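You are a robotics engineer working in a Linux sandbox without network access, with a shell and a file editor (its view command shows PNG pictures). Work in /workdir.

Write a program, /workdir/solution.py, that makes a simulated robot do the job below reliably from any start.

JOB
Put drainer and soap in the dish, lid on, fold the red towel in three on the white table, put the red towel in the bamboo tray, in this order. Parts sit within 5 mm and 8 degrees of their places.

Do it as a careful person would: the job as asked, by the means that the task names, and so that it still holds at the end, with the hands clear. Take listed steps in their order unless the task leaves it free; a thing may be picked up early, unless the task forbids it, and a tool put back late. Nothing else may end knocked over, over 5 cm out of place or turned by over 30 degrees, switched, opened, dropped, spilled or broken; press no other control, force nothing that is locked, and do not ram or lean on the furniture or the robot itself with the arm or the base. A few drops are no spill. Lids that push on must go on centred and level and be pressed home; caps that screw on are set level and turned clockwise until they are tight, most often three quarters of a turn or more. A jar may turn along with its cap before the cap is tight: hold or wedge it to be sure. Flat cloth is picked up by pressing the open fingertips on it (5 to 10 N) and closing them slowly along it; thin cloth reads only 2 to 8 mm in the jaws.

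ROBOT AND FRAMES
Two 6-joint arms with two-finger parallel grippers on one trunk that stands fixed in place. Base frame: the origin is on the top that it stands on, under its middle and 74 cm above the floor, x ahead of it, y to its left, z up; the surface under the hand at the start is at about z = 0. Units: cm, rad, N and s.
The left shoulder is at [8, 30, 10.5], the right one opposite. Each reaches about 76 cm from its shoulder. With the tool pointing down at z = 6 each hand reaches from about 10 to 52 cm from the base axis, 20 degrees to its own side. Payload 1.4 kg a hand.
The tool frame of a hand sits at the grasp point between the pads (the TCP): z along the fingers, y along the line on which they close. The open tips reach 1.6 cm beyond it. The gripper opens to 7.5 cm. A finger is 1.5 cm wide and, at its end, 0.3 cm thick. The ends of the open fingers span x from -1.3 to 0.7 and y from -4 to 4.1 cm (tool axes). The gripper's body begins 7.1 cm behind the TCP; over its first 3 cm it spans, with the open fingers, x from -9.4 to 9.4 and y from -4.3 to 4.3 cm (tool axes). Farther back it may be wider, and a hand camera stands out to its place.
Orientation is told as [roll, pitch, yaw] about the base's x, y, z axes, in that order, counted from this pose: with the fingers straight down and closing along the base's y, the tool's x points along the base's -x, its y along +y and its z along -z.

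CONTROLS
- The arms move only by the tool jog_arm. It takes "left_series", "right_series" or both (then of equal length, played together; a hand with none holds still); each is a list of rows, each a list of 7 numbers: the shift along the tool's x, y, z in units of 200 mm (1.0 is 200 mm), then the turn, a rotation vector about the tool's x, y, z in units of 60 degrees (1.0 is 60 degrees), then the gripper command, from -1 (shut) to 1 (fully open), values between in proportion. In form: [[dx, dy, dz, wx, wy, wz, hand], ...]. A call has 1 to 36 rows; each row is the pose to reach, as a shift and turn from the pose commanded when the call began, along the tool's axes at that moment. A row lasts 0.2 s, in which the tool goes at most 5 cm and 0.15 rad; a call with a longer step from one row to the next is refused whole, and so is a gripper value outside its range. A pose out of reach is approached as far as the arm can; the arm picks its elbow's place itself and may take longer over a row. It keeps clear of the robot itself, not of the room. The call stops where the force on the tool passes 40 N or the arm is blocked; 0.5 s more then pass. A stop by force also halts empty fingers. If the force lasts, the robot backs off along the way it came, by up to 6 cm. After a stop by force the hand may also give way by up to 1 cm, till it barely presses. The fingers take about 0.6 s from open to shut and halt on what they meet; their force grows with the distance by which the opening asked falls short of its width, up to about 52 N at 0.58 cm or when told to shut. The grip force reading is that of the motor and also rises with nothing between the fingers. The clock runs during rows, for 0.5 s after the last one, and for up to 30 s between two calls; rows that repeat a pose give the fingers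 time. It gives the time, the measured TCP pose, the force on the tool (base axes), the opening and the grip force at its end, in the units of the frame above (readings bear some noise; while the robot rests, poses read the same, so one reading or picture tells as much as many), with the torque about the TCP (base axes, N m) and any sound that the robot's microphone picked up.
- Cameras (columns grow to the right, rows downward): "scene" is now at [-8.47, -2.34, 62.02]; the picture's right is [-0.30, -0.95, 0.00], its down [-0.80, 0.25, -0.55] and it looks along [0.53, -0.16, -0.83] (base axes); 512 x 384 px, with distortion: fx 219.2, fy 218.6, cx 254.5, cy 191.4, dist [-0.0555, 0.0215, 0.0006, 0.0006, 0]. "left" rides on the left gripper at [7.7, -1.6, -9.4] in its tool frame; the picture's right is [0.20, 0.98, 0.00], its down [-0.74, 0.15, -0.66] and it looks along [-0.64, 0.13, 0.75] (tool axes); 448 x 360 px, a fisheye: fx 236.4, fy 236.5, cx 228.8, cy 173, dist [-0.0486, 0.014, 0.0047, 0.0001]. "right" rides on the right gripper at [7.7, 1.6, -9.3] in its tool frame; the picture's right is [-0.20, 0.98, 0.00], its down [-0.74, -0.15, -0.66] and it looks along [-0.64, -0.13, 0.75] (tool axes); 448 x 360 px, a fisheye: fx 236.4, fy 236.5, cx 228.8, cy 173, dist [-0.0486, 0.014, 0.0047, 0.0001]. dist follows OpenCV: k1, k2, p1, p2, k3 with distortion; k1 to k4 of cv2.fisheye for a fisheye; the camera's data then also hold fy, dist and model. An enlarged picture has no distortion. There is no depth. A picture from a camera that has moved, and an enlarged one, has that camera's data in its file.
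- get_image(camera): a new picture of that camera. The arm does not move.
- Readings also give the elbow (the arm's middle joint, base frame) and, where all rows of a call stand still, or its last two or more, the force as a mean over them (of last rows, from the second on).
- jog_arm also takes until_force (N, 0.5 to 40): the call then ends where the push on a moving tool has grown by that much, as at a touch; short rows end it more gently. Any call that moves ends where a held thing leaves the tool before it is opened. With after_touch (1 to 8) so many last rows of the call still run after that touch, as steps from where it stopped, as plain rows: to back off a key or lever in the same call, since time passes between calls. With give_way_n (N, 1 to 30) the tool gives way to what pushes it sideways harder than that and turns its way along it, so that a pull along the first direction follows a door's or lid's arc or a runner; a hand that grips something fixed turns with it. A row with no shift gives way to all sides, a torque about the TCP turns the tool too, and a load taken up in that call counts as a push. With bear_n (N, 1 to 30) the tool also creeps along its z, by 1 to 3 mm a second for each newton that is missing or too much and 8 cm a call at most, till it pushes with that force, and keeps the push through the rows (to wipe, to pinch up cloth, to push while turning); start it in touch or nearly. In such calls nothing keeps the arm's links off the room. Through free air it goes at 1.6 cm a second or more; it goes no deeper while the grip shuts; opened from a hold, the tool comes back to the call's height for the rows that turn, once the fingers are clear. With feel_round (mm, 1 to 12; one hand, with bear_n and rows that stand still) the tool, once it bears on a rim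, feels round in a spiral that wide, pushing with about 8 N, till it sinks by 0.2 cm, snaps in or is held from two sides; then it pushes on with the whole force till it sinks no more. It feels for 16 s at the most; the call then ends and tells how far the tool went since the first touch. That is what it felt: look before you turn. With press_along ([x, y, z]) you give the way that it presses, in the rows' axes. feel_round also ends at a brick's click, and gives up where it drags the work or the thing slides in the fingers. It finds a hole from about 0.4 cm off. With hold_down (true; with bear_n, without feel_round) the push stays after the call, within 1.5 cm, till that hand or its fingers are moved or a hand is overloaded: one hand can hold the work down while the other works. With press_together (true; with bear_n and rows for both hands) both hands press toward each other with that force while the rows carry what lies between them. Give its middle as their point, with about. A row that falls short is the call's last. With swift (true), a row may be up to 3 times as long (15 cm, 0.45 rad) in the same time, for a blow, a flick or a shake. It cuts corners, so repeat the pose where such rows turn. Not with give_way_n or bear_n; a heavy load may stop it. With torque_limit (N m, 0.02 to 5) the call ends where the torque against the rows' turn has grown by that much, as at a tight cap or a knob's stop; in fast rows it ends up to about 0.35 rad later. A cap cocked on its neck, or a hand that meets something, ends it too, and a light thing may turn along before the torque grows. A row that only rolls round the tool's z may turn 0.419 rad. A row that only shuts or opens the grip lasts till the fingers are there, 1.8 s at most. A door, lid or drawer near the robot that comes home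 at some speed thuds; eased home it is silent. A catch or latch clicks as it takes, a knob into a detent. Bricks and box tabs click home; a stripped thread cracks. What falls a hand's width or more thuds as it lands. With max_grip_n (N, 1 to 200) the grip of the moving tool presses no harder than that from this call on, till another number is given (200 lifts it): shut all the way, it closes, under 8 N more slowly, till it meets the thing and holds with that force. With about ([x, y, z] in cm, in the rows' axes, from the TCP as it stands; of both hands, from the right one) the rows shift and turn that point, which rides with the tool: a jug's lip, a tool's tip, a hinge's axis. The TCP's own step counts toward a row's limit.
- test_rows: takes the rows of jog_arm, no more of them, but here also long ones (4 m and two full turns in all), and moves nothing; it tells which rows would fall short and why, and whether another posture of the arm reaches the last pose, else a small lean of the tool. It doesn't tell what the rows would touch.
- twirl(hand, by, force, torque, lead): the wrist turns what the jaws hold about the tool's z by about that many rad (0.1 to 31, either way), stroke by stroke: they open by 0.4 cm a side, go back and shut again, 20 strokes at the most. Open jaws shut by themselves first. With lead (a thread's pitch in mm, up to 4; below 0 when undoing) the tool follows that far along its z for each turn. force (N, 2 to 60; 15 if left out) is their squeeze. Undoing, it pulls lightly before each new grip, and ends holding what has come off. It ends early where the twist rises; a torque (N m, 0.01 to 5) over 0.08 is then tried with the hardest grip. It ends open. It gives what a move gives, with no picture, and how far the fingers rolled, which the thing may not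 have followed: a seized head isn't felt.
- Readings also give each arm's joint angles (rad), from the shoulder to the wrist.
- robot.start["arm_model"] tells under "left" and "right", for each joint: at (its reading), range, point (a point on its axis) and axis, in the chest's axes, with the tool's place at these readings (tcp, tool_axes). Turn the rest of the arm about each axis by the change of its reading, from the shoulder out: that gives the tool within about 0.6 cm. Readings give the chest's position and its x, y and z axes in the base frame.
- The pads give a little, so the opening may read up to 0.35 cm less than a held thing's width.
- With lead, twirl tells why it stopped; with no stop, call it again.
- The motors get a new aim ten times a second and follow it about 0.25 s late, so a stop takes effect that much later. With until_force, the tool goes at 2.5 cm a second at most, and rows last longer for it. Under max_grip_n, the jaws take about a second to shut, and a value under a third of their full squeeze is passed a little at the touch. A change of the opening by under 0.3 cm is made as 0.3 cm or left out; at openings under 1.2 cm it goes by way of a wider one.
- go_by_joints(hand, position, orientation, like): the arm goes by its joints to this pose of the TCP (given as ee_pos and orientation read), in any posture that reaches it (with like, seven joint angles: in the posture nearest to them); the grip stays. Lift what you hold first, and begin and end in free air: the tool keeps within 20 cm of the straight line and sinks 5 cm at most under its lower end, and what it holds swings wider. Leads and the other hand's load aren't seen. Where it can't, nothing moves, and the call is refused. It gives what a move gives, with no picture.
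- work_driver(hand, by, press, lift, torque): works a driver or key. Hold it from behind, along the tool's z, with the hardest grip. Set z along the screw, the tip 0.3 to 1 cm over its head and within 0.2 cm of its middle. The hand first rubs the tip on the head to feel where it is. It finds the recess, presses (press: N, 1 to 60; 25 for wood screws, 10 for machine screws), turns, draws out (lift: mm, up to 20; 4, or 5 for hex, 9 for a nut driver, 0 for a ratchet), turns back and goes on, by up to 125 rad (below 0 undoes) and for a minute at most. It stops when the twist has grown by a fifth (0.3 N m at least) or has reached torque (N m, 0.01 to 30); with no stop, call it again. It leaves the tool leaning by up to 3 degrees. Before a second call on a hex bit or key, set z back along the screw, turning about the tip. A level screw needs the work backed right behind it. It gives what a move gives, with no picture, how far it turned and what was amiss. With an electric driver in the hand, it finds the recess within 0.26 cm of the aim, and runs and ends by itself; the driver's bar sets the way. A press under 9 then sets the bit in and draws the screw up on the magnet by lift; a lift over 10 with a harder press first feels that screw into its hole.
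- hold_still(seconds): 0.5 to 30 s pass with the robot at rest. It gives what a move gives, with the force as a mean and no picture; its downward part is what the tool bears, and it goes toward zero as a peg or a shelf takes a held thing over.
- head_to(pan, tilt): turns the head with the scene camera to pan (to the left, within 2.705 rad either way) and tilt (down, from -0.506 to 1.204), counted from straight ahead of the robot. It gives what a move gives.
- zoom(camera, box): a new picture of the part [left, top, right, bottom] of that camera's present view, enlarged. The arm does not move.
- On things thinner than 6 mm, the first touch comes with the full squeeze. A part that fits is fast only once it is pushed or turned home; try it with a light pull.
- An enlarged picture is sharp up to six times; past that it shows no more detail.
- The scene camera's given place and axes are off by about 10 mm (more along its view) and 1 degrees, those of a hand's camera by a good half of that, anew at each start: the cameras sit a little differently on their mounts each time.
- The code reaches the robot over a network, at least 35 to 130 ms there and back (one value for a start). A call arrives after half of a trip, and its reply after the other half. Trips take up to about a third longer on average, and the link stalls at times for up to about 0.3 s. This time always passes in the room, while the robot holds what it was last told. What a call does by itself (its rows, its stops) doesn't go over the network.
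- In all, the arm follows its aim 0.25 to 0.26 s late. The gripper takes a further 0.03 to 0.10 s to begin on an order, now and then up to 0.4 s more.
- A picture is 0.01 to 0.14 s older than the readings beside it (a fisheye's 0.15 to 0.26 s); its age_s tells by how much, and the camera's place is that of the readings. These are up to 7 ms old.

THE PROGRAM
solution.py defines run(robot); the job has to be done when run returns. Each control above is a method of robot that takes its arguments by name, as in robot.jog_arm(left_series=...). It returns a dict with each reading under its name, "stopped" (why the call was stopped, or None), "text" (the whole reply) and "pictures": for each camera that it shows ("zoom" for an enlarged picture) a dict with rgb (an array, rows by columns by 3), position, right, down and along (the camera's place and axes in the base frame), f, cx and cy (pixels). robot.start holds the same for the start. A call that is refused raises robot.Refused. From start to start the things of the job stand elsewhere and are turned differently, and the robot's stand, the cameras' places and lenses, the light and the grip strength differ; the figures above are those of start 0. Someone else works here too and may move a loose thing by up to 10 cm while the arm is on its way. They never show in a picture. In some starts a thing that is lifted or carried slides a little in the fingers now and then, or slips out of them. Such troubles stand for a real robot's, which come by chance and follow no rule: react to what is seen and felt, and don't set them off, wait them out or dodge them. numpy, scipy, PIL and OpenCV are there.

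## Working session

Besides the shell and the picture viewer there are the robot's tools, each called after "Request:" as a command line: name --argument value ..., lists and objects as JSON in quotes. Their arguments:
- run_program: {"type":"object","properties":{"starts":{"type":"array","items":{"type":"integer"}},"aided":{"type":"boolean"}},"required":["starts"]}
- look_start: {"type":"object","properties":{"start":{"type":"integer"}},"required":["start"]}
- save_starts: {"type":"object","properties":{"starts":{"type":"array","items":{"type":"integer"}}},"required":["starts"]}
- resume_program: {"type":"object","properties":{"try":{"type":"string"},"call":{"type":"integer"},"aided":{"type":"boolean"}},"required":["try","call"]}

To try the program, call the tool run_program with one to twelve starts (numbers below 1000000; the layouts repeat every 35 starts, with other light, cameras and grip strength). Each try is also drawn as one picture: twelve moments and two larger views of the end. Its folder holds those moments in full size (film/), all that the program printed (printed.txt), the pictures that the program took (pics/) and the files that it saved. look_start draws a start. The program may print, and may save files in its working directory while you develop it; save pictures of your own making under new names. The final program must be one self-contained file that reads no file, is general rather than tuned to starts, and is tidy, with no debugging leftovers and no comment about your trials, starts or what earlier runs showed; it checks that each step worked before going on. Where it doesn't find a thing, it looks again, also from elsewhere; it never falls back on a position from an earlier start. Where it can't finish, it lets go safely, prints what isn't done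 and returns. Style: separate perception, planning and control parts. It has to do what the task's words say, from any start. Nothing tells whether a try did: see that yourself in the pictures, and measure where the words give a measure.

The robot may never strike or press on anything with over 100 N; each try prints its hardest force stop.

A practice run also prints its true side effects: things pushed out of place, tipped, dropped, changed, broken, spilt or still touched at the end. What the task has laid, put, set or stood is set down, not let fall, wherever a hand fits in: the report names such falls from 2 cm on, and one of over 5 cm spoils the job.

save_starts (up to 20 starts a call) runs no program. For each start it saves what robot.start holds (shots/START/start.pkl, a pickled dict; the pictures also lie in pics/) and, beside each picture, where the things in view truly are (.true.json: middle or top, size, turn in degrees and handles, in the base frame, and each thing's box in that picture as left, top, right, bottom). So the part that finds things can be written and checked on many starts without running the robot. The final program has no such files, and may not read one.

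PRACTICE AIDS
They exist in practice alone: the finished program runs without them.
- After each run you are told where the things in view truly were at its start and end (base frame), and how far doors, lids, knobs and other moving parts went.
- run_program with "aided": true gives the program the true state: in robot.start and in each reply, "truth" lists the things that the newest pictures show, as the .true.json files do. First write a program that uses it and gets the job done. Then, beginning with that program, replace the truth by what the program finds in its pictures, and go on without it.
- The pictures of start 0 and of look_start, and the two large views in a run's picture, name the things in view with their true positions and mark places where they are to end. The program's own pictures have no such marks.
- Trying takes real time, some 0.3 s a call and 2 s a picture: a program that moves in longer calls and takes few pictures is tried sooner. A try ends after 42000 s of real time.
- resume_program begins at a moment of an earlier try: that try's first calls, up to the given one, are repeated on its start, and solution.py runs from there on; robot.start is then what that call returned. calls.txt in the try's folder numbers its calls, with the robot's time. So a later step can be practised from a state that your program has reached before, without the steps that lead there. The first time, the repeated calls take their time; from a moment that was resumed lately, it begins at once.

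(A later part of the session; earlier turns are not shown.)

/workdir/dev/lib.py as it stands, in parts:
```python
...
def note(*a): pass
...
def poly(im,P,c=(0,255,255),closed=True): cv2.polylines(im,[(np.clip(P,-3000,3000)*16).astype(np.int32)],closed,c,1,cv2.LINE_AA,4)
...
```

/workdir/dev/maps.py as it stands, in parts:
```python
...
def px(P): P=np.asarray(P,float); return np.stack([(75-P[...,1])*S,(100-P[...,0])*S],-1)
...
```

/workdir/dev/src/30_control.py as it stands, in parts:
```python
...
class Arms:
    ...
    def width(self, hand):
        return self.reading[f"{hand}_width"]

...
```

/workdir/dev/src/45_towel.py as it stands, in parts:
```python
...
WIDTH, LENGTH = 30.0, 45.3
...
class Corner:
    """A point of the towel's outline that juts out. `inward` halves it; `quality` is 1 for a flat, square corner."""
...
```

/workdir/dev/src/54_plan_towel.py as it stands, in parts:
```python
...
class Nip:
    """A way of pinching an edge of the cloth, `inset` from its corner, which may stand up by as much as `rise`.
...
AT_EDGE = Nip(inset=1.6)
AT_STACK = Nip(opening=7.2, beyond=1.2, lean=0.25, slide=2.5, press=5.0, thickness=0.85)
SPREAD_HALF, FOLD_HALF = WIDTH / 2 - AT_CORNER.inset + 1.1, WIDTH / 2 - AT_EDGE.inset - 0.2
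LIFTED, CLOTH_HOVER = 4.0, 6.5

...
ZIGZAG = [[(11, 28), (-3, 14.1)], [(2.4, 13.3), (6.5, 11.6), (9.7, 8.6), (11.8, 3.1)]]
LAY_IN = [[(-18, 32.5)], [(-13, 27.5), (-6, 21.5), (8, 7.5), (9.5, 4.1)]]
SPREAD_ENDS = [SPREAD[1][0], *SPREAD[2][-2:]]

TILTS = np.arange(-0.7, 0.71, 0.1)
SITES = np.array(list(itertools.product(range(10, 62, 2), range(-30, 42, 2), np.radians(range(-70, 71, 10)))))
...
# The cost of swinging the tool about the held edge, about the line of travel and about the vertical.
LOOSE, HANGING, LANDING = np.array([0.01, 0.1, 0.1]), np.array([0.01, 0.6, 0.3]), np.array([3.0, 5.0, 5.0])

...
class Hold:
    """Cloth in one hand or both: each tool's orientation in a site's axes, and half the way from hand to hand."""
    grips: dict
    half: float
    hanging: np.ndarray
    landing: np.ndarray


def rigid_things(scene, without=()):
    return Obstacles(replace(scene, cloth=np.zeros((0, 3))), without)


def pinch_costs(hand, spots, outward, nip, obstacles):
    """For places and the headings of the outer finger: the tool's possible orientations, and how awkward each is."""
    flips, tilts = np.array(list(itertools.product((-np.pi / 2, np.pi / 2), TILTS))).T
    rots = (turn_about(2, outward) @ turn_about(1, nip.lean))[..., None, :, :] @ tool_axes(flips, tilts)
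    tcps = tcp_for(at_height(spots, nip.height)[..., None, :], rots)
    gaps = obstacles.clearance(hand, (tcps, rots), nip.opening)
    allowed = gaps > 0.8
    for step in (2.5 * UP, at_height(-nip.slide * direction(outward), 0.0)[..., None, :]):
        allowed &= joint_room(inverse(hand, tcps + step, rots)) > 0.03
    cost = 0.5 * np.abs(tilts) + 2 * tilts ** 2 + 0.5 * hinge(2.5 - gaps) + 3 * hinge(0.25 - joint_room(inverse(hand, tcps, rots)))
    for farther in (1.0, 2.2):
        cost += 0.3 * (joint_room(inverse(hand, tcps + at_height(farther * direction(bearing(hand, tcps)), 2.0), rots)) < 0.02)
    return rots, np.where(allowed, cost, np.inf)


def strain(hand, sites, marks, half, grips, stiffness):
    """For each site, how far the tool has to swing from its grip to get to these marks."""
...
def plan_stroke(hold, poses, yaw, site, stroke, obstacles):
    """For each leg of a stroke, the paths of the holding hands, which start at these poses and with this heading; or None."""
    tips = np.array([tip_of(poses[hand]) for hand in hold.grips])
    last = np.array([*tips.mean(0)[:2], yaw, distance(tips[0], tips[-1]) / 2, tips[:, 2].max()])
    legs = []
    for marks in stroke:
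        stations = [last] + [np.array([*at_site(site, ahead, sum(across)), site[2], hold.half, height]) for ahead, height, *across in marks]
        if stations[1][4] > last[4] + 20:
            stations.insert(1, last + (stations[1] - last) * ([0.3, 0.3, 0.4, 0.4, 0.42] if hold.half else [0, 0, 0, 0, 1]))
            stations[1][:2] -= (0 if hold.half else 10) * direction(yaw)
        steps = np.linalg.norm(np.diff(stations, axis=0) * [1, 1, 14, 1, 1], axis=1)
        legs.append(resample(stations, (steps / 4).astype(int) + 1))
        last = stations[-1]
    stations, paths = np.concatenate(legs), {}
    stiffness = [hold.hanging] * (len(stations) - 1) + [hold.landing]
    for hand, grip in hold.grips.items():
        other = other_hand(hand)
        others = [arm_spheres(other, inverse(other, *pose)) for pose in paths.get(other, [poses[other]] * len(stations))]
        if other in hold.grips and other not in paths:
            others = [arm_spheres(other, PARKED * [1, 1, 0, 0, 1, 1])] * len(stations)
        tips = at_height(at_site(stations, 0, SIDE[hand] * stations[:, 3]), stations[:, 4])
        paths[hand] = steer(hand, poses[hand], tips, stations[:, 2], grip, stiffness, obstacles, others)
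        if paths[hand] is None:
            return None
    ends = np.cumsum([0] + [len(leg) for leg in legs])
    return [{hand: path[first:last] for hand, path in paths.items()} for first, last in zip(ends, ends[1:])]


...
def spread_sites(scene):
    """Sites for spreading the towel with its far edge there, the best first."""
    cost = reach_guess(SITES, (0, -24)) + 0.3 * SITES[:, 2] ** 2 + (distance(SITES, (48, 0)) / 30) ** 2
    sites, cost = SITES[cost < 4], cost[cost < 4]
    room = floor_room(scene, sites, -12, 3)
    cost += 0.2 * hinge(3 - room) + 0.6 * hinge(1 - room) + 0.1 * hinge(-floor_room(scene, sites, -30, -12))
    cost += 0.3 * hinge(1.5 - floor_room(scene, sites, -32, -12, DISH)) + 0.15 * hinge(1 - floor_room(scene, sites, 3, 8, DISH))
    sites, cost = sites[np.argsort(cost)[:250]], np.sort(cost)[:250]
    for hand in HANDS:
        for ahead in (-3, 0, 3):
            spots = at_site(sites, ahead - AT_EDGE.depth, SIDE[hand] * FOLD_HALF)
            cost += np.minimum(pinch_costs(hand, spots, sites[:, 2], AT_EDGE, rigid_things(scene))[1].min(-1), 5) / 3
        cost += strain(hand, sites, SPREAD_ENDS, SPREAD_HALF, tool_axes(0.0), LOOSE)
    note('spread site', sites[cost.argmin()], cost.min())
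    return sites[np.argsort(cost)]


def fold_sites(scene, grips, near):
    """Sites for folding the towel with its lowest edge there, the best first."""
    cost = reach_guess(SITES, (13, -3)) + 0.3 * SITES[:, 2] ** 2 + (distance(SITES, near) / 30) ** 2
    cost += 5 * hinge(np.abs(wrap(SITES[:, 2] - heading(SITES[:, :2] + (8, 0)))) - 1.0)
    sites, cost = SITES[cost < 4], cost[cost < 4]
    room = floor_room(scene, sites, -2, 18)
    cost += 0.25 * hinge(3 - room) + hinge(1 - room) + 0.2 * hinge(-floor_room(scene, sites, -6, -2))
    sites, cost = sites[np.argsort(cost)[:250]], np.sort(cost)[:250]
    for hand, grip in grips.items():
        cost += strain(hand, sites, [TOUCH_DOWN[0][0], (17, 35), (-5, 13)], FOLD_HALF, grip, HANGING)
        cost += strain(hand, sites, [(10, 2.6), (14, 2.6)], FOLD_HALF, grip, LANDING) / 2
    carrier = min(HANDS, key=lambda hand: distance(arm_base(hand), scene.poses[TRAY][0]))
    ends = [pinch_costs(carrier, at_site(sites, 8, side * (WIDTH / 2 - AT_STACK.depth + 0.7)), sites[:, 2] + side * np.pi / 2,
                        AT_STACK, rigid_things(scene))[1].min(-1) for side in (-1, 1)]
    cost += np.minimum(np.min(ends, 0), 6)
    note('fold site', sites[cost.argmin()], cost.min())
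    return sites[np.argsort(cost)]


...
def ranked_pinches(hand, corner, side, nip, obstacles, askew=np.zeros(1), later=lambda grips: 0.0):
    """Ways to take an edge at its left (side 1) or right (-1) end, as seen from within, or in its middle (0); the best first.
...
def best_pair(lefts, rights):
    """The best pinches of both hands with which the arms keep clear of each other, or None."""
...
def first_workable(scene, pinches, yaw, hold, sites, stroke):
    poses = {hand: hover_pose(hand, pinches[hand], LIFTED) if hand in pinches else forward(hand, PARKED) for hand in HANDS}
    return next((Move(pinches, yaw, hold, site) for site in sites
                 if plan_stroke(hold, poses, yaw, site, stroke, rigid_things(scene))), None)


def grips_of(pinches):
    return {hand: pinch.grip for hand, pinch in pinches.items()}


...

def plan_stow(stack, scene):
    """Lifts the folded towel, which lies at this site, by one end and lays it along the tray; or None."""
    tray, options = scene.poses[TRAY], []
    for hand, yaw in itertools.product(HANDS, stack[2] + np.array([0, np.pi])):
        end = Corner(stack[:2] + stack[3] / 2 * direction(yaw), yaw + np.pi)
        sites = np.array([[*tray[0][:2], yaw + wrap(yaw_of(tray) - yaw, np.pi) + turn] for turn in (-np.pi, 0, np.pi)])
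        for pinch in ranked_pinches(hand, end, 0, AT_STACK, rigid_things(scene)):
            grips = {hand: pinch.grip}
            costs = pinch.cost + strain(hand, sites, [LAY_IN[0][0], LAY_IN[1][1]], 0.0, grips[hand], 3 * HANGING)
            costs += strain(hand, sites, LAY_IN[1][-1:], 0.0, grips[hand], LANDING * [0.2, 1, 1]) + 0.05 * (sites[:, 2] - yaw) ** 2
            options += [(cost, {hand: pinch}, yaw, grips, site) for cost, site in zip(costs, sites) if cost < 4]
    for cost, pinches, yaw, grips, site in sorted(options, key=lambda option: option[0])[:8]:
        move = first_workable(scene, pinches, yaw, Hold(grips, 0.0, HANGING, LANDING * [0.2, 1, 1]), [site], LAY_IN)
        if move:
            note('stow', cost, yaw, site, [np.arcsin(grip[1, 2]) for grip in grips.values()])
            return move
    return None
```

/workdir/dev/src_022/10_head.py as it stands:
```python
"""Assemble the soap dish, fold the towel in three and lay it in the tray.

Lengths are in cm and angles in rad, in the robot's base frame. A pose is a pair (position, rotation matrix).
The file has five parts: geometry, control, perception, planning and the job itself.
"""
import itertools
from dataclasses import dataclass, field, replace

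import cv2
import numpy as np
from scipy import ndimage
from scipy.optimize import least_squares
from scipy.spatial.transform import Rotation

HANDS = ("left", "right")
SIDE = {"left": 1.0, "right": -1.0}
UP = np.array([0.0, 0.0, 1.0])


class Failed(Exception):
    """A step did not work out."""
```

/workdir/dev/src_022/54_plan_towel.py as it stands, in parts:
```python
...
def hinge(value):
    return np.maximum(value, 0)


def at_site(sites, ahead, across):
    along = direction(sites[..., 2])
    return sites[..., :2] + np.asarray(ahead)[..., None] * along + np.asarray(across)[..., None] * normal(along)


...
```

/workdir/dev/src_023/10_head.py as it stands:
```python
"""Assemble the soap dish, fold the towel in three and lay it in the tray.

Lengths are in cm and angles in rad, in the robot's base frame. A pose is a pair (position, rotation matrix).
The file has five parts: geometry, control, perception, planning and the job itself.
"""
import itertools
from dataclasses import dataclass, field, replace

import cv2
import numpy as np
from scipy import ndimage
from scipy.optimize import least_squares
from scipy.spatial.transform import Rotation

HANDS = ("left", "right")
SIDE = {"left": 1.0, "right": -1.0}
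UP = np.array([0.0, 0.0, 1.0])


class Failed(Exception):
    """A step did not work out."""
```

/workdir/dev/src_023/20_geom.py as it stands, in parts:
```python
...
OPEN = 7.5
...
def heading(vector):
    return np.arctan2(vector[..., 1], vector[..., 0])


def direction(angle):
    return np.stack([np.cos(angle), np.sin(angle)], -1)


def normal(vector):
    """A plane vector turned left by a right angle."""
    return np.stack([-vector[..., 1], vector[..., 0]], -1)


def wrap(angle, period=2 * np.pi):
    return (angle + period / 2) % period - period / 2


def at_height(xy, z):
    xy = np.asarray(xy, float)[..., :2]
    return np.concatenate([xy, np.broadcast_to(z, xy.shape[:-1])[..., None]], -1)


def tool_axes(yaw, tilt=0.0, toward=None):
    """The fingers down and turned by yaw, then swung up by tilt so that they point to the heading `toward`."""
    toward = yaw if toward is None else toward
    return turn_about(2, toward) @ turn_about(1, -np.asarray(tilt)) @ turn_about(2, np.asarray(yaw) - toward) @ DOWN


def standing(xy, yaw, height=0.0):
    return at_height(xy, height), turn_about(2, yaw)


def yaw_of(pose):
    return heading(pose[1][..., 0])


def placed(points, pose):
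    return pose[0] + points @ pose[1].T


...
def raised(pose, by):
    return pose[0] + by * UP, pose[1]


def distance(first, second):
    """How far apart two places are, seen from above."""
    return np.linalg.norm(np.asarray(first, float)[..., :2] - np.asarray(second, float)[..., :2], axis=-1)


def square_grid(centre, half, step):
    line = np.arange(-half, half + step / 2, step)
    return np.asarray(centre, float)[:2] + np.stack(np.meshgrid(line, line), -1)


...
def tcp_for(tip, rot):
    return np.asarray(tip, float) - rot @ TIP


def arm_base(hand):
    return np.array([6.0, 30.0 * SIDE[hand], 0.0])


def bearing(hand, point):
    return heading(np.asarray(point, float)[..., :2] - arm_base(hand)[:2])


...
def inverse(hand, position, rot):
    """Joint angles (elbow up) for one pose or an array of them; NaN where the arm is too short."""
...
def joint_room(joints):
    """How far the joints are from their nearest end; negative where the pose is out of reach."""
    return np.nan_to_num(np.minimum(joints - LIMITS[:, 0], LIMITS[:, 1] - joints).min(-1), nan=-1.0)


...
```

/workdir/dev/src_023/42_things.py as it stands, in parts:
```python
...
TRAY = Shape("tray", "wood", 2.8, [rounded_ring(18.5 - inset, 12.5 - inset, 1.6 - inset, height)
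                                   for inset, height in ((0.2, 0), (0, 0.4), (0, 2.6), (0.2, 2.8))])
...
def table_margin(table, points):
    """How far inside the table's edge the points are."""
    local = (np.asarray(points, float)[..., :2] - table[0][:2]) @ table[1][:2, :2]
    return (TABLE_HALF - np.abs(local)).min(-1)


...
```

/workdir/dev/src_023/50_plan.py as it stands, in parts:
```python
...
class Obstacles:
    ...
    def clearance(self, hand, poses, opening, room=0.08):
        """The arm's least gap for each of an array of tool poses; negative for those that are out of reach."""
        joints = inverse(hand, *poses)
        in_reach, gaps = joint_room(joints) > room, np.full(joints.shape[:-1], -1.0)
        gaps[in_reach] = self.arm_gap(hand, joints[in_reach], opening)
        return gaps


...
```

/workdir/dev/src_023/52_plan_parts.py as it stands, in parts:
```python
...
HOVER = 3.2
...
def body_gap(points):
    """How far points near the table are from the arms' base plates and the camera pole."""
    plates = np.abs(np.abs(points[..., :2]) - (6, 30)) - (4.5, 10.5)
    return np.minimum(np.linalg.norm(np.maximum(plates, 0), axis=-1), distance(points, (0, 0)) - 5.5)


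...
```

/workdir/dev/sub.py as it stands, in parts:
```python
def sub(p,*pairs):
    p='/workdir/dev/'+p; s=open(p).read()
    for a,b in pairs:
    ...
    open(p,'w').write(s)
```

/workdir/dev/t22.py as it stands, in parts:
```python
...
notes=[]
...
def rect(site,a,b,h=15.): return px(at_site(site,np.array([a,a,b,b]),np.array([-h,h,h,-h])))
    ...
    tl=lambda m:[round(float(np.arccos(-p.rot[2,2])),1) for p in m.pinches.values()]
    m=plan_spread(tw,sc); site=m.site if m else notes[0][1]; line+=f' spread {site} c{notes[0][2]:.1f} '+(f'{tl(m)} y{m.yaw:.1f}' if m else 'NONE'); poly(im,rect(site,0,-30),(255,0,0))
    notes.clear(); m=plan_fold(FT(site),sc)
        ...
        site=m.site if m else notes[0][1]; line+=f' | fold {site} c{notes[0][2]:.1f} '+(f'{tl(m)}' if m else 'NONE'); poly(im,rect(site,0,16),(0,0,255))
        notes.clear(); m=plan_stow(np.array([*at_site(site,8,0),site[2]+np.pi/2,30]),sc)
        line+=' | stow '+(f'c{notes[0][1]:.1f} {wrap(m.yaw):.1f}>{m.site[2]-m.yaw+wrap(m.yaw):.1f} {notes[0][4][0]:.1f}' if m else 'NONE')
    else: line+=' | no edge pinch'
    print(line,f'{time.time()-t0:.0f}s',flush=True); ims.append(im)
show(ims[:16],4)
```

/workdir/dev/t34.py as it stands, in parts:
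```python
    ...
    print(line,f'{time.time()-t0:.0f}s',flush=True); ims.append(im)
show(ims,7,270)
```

View /workdir/dev/t.png

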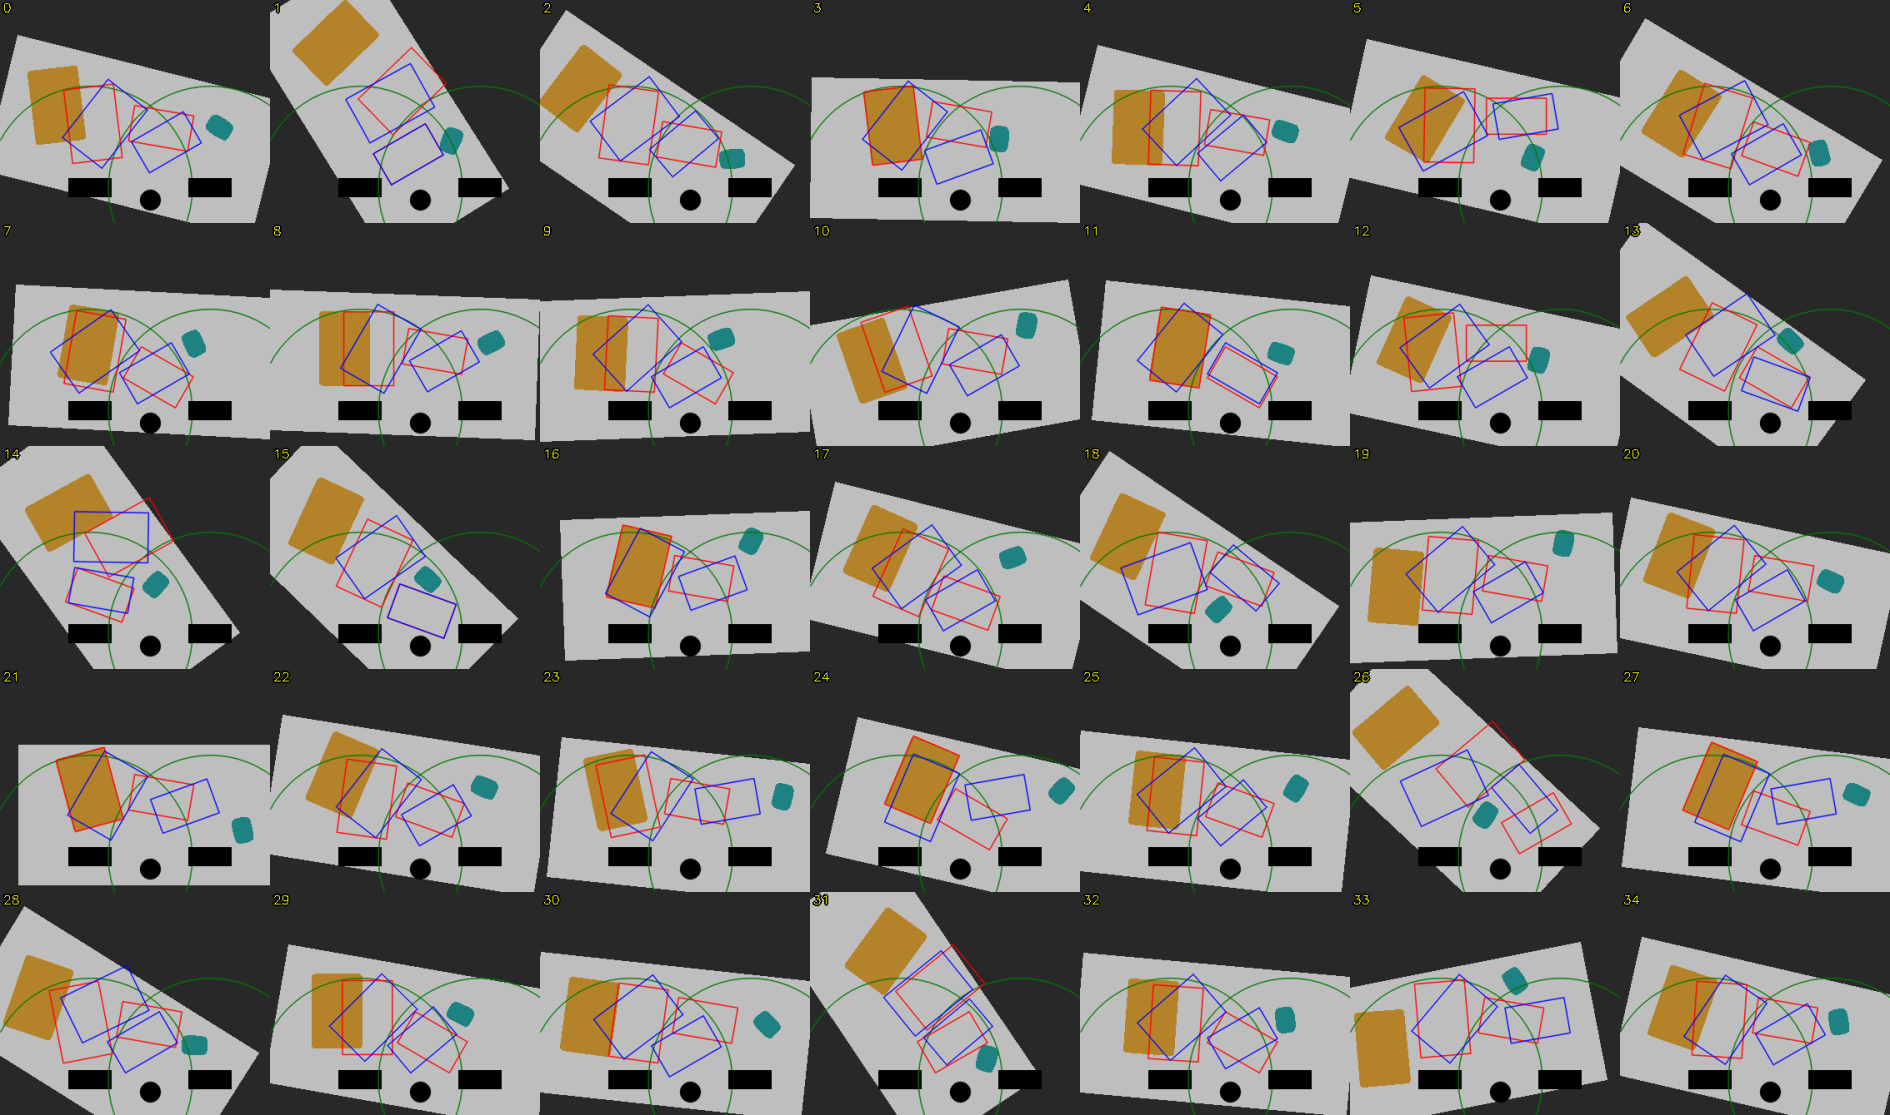

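```bash
cd /workdir
cd dev && cp -r src src_028 && cat > src/56_plan_tray.py <<'EOF'
# ======================================================================================================================
# Planning: the tray
# ======================================================================================================================
# Only two hands keep the folded towel flat, and one of them can't reach the tray where it stands. So the tray is slid to
# a berth, which is a site that heads across it toward the robot, and is slid back with the towel in it.

STACK_HALF = np.array([9.0, 15.5])
BERTH_HALF = TRAY.half[::-1]
BORDER = np.array([point for point in square_grid((0, 0), 1, 0.25).reshape(-1, 2) if np.abs(point).max() == 1])
RIM_WIDTH, RIM_OPENING, RIM_HOLD = 1.0, 3.2, 1.45
RIM = np.array([(x, side * (TRAY.half[1] - RIM_WIDTH / 2), 0.0) for side in (-1, 1) for x in np.linspace(-14, 14, 9)] +
               [(side * (TRAY.half[0] - RIM_WIDTH / 2), y, np.pi / 2) for side in (-1, 1) for y in np.linspace(-8, 8, 5)])


def tray_room(scene, sites):
    """For each berth, the gap between the tray and the robot or other rigid things; it may jut out over the table's edge."""
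    points = at_site(sites[:, None], *(BORDER * BERTH_HALF).T)
    things = rigid_things(scene, (TRAY,)).gap(at_height(points, -20.0), np.zeros(len(BORDER)))
    return np.minimum(things, np.minimum(body_gap(points) - 1.5, table_margin(scene.table, points) + 6).min(-1))


def stack_gap(stacks, sites):
    """For each site of the folded towel and each berth, the gap between towel and tray."""
    offsets = at_site(stacks[:, None, None], *(BORDER * STACK_HALF).T) - sites[:, None, :2]
    along = direction(sites[:, None, 2])
    beyond = np.abs(np.stack([(offsets * along).sum(-1), (offsets * normal(along)).sum(-1)], -1)) - BERTH_HALF
    return (np.linalg.norm(hinge(beyond), axis=-1) + np.minimum(beyond.max(-1), 0)).min(-1)


def berth_of(tray):
    return np.append(tray[0][:2], yaw_of(tray) + np.pi / 2)


def berths(scene):
    """Berths that both hands can reach, and what it costs to slide the tray there."""
    now = berth_of(scene.poses[TRAY])
    changes = np.array(list(itertools.product(range(-48, 49, 3), range(-48, 49, 3), np.radians(range(-72, 73, 12)))))
    sites, cost = now + changes, distance(changes, (0, 0)) / 30 + np.abs(changes[:, 2]) + 1.5 * changes.any(1)
    to_robot = heading(-sites)
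    sites[:, 2] = to_robot + wrap(sites[:, 2] - to_robot - 0.5, np.pi) + 0.5
    reach = np.max([distance(at_site(sites, LAY_IN[0][0][0], SIDE[hand] * CARRY_HALF), arm_base(hand)) for hand in HANDS], 0)
    near = (reach < np.where(cost > 0, 71, 74)) & (reach > 50 * (cost > 0))
    sites, cost, reach = sites[near], cost[near], reach[near]
    room = np.where(cost > 0, tray_room(scene, sites), 5.0)
    cost += 0.08 * hinge(reach - 62) + 0.3 * hinge(3.5 - room) + 100 * (room < 1.5)
    return sites[np.argsort(cost)[:200]], np.sort(cost)[:200]


def stow_costs(scene, stacks, spare):
    """The berths, and for each site of the folded towel and each of them how awkward it is to stow it that way."""
    sites, cost = berths(scene)
    gap = stack_gap(stacks, sites) - spare
    cost = cost + 0.2 * hinge(2.5 - gap) + 1.5 * hinge(1 - gap)
    for hand in HANDS:
        spots = at_site(stacks, STACK_HALF[0] - AT_STACK.depth, SIDE[hand] * CARRY_HALF)
        take = pinch_costs(hand, spots, stacks[:, 2], AT_STACK, rigid_things(scene, (TRAY,)))[1]
        lay = np.stack([laying_strain(hand, sites, grip) for grip in tool_axes(FLIPS)], -1)
        cost += (take.reshape(len(stacks), 1, len(FLIPS), -1).min(-1) + lay).min(-1)
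    return sites, cost


def laying_strain(hand, sites, grips):
    return (strain(hand, sites, [LAY_IN[0][0], LAY_IN[1][0]], CARRY_HALF, grips, HANGING) +
            strain(hand, sites, LAY_IN[1][-1:], CARRY_HALF, grips, REACHING))


def tray_path(scene, berth, stack=None):
    """Berths along a free way from where the tray is to this one, or None."""
    now, shares = berth_of(scene.poses[TRAY]), np.linspace(0, 1, 13)[:, None]
    change = np.append(berth[:2] - now[:2], wrap(berth[2] - now[2], np.pi))
    for bulge, lag in itertools.product((0, 4, -4, 8, -8, 12, -12), (0, 0.3, -0.3)):
        path = now + shares * change + np.sin(np.pi * shares) * np.append(bulge * direction(heading(change) + np.pi / 2), lag)
        room = np.minimum(tray_room(scene, path), np.inf if stack is None else stack_gap(stack[None], path)[0] + 0.5)
        if room.min() >= min(room[0], room[-1], 2.0) - 0.3:
            return path
    return None


def plan_slide(scene, path):
    """The hand, its grip on the rim and the tray's poses as far along the path as that grip takes it; or None."""
    spots, yaws, tilts = (np.array(column) for column in zip(*itertools.product(RIM, (0, np.pi), TILTS)))
    rots = tool_axes(spots[:, 2] + yaws, tilts)
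    tcps, obstacles = tcp_for(at_height(spots, RIM_HOLD), rots), rigid_things(scene, (TRAY,))
    poses = [standing(site, yaw_of(scene.poses[TRAY]) + site[2] - path[0, 2]) for site in path]
    cloth = distance(placed(at_height(spots, 0.0), poses[0])[:, None], scene.cloth).min(1, initial=10.0)
    options = []
    for hand in HANDS:
        cost = 2 * tilts ** 2 + 0.05 * distance(spots, (0, 0)) + 0.3 * hinge(4 - cloth)
        cost[obstacles.clearance(hand, (placed(tcps, raised(poses[0], HOVER)), poses[0][1] @ rots), OPEN, 0.02) < 1] = np.inf
        worst = np.zeros(len(cost))
        for count, pose in enumerate(poses, 1):
            tools = placed(tcps, pose), pose[1] @ rots
            farther = tools[0] + at_height(1.5 * direction(bearing(hand, tools[0])), 1.0), tools[1]
            tight = 4 * hinge(0.3 - joint_room(inverse(hand, *tools))) + 1.5 * (joint_room(inverse(hand, *farther)) < 0.02)
            worst = np.maximum(worst, np.where(obstacles.clearance(hand, tools, RIM_OPENING) > 1.5, tight, np.inf))
            best = (cost + worst).argmin()
            if count > 4 and np.isfinite((cost + worst)[best]):
                rest = len(poses) - count
                options.append(((cost + worst)[best] + 2 * (rest > 0) + 0.3 * rest, hand, (tcps[best], rots[best]), poses[:count]))
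    return min(options, key=lambda option: option[0])[1:] if options else None


def plan_stow(stack, scene):
    """Lifts the folded towel by the long edge that its site heads to and lays it in the tray; or None.

    The stack's fourth number is its width. Gives the move and, if the tray has to come to its site first, the slide.
    """
    sites, costs = stow_costs(scene, stack[None, :3], 0.0)
    for index in np.argsort(costs[0])[:12]:
        site, slide = sites[index], None
        if costs[0, index] > 12:
            break
        if distance(site, scene.poses[TRAY][0]) + abs(wrap(site[2] - berth_of(scene.poses[TRAY])[2], np.pi)) > 1e-6:
            path = tray_path(scene, site, stack[:3])
            slide = path is not None and plan_slide(scene, path)
            if not slide:
                continue
        then = replace(scene, poses={**scene.poses, TRAY: standing(site, site[2] + np.pi / 2)})
        pinches = best_pair(*(ranked_pinches(hand, Corner(at_site(stack, stack[3] / 2, SIDE[hand] * CARRY_HALF), stack[2] + np.pi),
                                             0, AT_STACK, rigid_things(scene, (TRAY,)),
                                             later=partial(laying_strain, hand, site[None])) for hand in HANDS))
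        move = pinches and first_workable(then, pinches, stack[2], Hold(grips_of(pinches), CARRY_HALF, HANGING, REACHING), [site], LAY_IN)
        if move:
            note('stow', costs[0, index], site, [np.arccos(-p.rot[2, 2]) for p in pinches.values()])
            return move, slide
    return None


EOF
python3 - <<'EOF'
from sub import sub
s=open('src/54_plan_towel.py').read(); s=s[:s.index('def plan_stow')]; open('src/54_plan_towel.py','w').write(s)
sub('src/10_head.py',('from dataclasses import dataclass, field, replace\n','from dataclasses import dataclass, field, replace\nfrom functools import partial\n'))
sub('src/54_plan_towel.py',
('AT_STACK = Nip(opening=7.2, beyond=1.2, lean=0.25, slide=2.5, press=5.0, thickness=0.85)','AT_STACK = Nip(opening=7.0, beyond=1.0, lean=0.2, slide=1.8, press=5.0, thickness=0.7)'),
('LIFTED, CLOTH_HOVER','CARRY_HALF = -11.5\nLIFTED, CLOTH_HOVER'),
('LAY_IN = [[(-18, 32.5)], [(-13, 27.5), (-6, 21.5), (8, 7.5), (9.5, 4.1)]]','LAY_IN = [[(-7, 20)], [(-7, 13), (-2.5, 9), (2, 5.6), (3.5, 4)]]'),
('TILTS = np.arange(-0.7, 0.71, 0.1)','FLIPS, TILTS = np.array([-np.pi / 2, np.pi / 2]), np.arange(-0.7, 0.71, 0.1)'),
('LOOSE, HANGING, LANDING = np.array([0.01, 0.1, 0.1]), np.array([0.01, 0.6, 0.3]), np.array([3.0, 5.0, 5.0])','LOOSE, HANGING = np.array([0.01, 0.1, 0.1]), np.array([0.01, 0.6, 0.3])\nLANDING, REACHING = np.array([3.0, 5.0, 5.0]), np.array([0.6, 5.0, 5.0])'),
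('itertools.product((-np.pi / 2, np.pi / 2), TILTS)','itertools.product(FLIPS, TILTS)'),
('''"""Cloth in one hand or both: each tool's orientation in a site's axes, and half the way from hand to hand."""''',
 '''"""Cloth in the hands: each tool's orientation in a site's axes, and how far to the site's left the left hand is."""'''),
('distance(tips[0], tips[-1]) / 2, tips','np.sign(hold.half) * distance(tips[0], tips[-1]) / 2, tips'),
('''np.array([*at_site(site, ahead, sum(across)), site[2], hold.half, height]) for ahead, height, *across in marks]
        if stations[1][4] > last[4] + 20:
            stations.insert(1, last + (stations[1] - last) * ([0.3, 0.3, 0.4, 0.4, 0.42] if hold.half else [0, 0, 0, 0, 1]))
            stations[1][:2] -= (0 if hold.half else 10) * direction(yaw)
''','''np.array([*at_site(site, ahead, 0), yaw + wrap(site[2] - yaw), hold.half, height])
                             for ahead, height in marks]
        change = stations[1] - last
        if change[4] > 12:
            stations.insert(1, last + change * [0.3, 0.3, 0.4, 0.4, max(0.42, 13 / change[4])])
'''),
('''    sites, cost = sites[np.argsort(cost)[:250]], np.sort(cost)[:250]
    for hand, grip in grips.items():''','''    sites, cost = sites[np.argsort(cost)[:1800:3]], np.sort(cost)[:1800:3]
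    stacks = np.column_stack([at_site(sites, STACK_HALF[0] - 0.5, 0), sites[:, 2] + np.pi])
    cost += np.minimum(stow_costs(scene, stacks, 1.5)[1].min(1), 12) / 2
    sites, cost = sites[np.argsort(cost)[:250]], np.sort(cost)[:250]
    for hand, grip in grips.items():'''),
('''    carrier = min(HANDS, key=lambda hand: distance(arm_base(hand), scene.poses[TRAY][0]))
    ends = [pinch_costs(carrier, at_site(sites, 8, side * (WIDTH / 2 - AT_STACK.depth + 0.7)), sites[:, 2] + side * np.pi / 2,
                        AT_STACK, rigid_things(scene))[1].min(-1) for side in (-1, 1)]
    cost += np.minimum(np.min(ends, 0), 6)
''',''))
sub('t22.py',('''        notes.clear(); m=plan_stow(np.array([*at_site(site,8,0),site[2]+np.pi/2,30]),sc)
        line+=' | stow '+(f'c{notes[0][1]:.1f} {wrap(m.yaw):.1f}>{m.site[2]-m.yaw+wrap(m.yaw):.1f} {notes[0][4][0]:.1f}' if m else 'NONE')
''','''        notes.clear(); sc.cloth=sc.cloth[:0]; m=plan_stow(np.array([*at_site(site,8.5,0),site[2]+np.pi,18]),sc)
        line+=' | stow '+(f'c{notes[0][1]:.1f} {m[0].site} {tl(m[0])}'+(f' {m[1][0][0]} n{len(m[1][2])} t{np.arccos(-m[1][1][1][2,2]):.1f}' if m[1] else '') if m else 'NONE')
        if m:
            poly(im,rect(m[0].site,-12.5,12.5,18.5),(0,90,160))
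            if m[1]: poly(im,px([placed(m[1][1][0],p) for p in m[1][2]]),(255,0,255),False)
'''),("ims[:16],4","ims,7,270"),("line+=f' spread {site} c{notes[0][2]:.1f} '+(f'{tl(m)} y{m.yaw:.1f}' if m else 'NONE')","line+='' if m else ' spread NONE'"))
EOF
timeout 570 python3 t22.py
```

```text
0 | fold [30.   -8.   -0.17] c2.9 [0.1, 0.1] | stow c4.8 [38.2  28.7  -3.33] [0.2, 0.4] l n13 t0.1 9s
1 | fold [28.   12.   -0.17] c6.0 [0.1, 0.1] | stow NONE 9s
2 | fold [30.   8.  -0.7] c3.7 [0.1, 0.1] | stow c5.0 [28.7  39.8  -2.86] [0.2, 0.4] l n13 t0.1 8s
3 | fold [32.    2.   -0.17] c4.7 [0.1, 0.1] | stow c6.4 [34.3  36.7  -3.33] [0.2, 0.4] l n13 t0.0 9s
4 | fold [32. -4.  0.] c2.5 [0.1, 0.1] | stow c4.1 [30.1  33.9  -2.86] [0.2, 0.3] l n13 t0.0 9s
5 | fold [32.   -8.    0.17] c2.5 [0.1, 0.1] | stow c3.4 [34.4  31.5  -2.74] [0.2, 0.4] l n13 t0.0 8s
6 | fold [24.  0.  0.] c3.4 [0.1, 0.1] | stow c4.3 [31.1  38.3  -2.76] [0.3, 0.3] l n13 t0.0 9s
7 | fold [22.  -6.   0.7] c2.8 [0.1, 0.1] | stow c3.1 [38.9  24.7  -2.37] [0.3, 0.2] l n13 t0.0 9s
8 | fold [ 22.   -14.     0.52] c2.7 [0.1, 0.1] | stow c3.3 [37.2  22.8  -2.41] [0.2, 0.2] l n13 t0.0 9s
9 | fold [22.   6.  -0.7] c3.3 [0.1, 0.1] | stow c6.4 [34.6  38.5  -2.88] [0.2, 0.4] l n13 t0.0 8s
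10 | fold [30.   -6.   -0.17] c2.5 [0.1, 0.1] | stow c4.1 [31.   31.9  -3.12] [0.2, 0.4] l n13 t0.0 13s
11 | fold [ 40.   -14.     0.35] c5.9 [0.1, 0.1] | stow c3.4 [37.8  25.1  -2.57] [0.2, 0.2] l n13 t0.0 9s
12 | fold [38.  0.  0.] c4.1 [0.1, 0.1] | stow c4.1 [32.5  36.9  -2.83] [0.2, 0.4] l n13 t0.0 9s
13 | fold [20.   6.  -0.7] c3.3 [0.1, 0.2] | stow c4.7 [29.1  38.   -2.97] [0.2, 0.4] l n13 t0.0 8s
14 | fold [24.   24.   -0.17] c2.8 [0.1, 0.2] | stow c4.3 [57.5  16.6  -3.26] [0.2, 0.2] l n13 t0.2 8s
15 | fold [24.   24.   -0.17] c4.3 [0.1, 0.2] | stow c5.7 [56.5  22.9  -3.26] [0.2, 0.4] l n13 t0.2 8s
16 | fold [ 22.   -16.     0.52] c2.2 [0.1, 0.1] | stow c2.6 [36.8  19.7  -2.01] [0.4, 0.2] l n13 t0.0 8s
17 | fold [28.   -6.    0.17] c2.8 [0.1, 0.1] | stow c4.1 [30.7  30.8  -3.04] [0.2, 0.4] l n13 t0.0 9s
18 | fold [32.    6.   -0.35] c3.7 [0.1, 0.4] | stow c5.6 [27.7  42.1  -2.84] [0.2, 0.4] l n13 t0.1 12s
19 | fold [30. -8.  0.] c2.3 [0.1, 0.1] | stow c3.9 [32.4  31.   -2.91] [0.2, 0.4] l n13 t0.0 9s
20 | fold [30. -6.  0.] c2.2 [0.1, 0.1] | stow c3.7 [33.1  33.5  -2.78] [0.2, 0.3] l n13 t0.0 9s
21 | fold [30.   -6.   -0.17] c2.5 [0.1, 0.1] | stow c3.8 [39.8  30.3  -3.19] [0.2, 0.4] l n13 t0.0 8s
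22 | fold [ 28.   -10.     0.17] c2.2 [0.1, 0.1] | stow c3.4 [35.   29.8  -2.81] [0.2, 0.3] l n13 t0.0 9s
23 | fold [30. -8.  0.] c2.5 [0.1, 0.1] | stow c4.1 [36.5  28.2  -3.25] [0.2, 0.4] l n13 t0.0 9s
24 spread NONE | fold [ 30.   -16.     0.17] c1.4 [0.1, 0.1] | stow c1.6 [44.7  19.2  -1.97] [0.4, 0.2] 6s
25 | fold [30.   -8.    0.17] c2.1 [0.1, 0.1] | stow c3.4 [33.4  30.4  -2.93] [0.2, 0.4] l n13 t0.0 8s
26 | fold [36.  2.  0.] c5.0 [0.1, 0.1] | stow c5.7 [31.5  37.   -2.86] [0.3, 0.3] l n13 t0.5 9s
27 | fold [ 30.   -18.     0.17] c2.0 [0.1, 0.1] | stow c2.6 [38.6  22.1  -2.81] [0.3, 0.2] l n13 t0.0 8s
28 | fold [24.  2.  0.] c3.6 [0.1, 0.1] | stow c6.0 [32.   40.8  -2.95] [0.4, 0.2] l n13 t0.0 8s
29 | fold [22.   2.  -0.7] c3.4 [0.1, 0.2] | stow c5.0 [40.3  32.5  -3.46] [0.2, 0.4] l n13 t0.0 8s
30 | fold [ 30.   -10.     0.17] c2.2 [0.1, 0.1] | stow c3.8 [34.6  29.   -2.97] [0.2, 0.3] l n13 t0.0 9s
31 | fold [ 24.  -10.    0.7] c5.0 [0.1, 0.1] | stow c3.4 [43.4  19.1  -2.41] [0.2, 0.2] l n13 t0.3 8s
32 | fold [32. -4.  0.] c2.4 [0.1, 0.1] | stow c5.9 [31.4 30.3 -2.9] [0.2, 0.3] l n13 t0.0 9s
33 spread NONE | fold [30.    2.   -0.17] c3.3 [0.1, 0.1] | stow c5.3 [30.7  37.9  -2.74] [0.2, 0.3] l n13 t0.0 13s
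34 | fold [28.   -8.    0.17] c2.1 [0.1, 0.1] | stow c3.6 [30.2  31.5  -2.95] [0.2, 0.4] l n13 t0.0 9s
```

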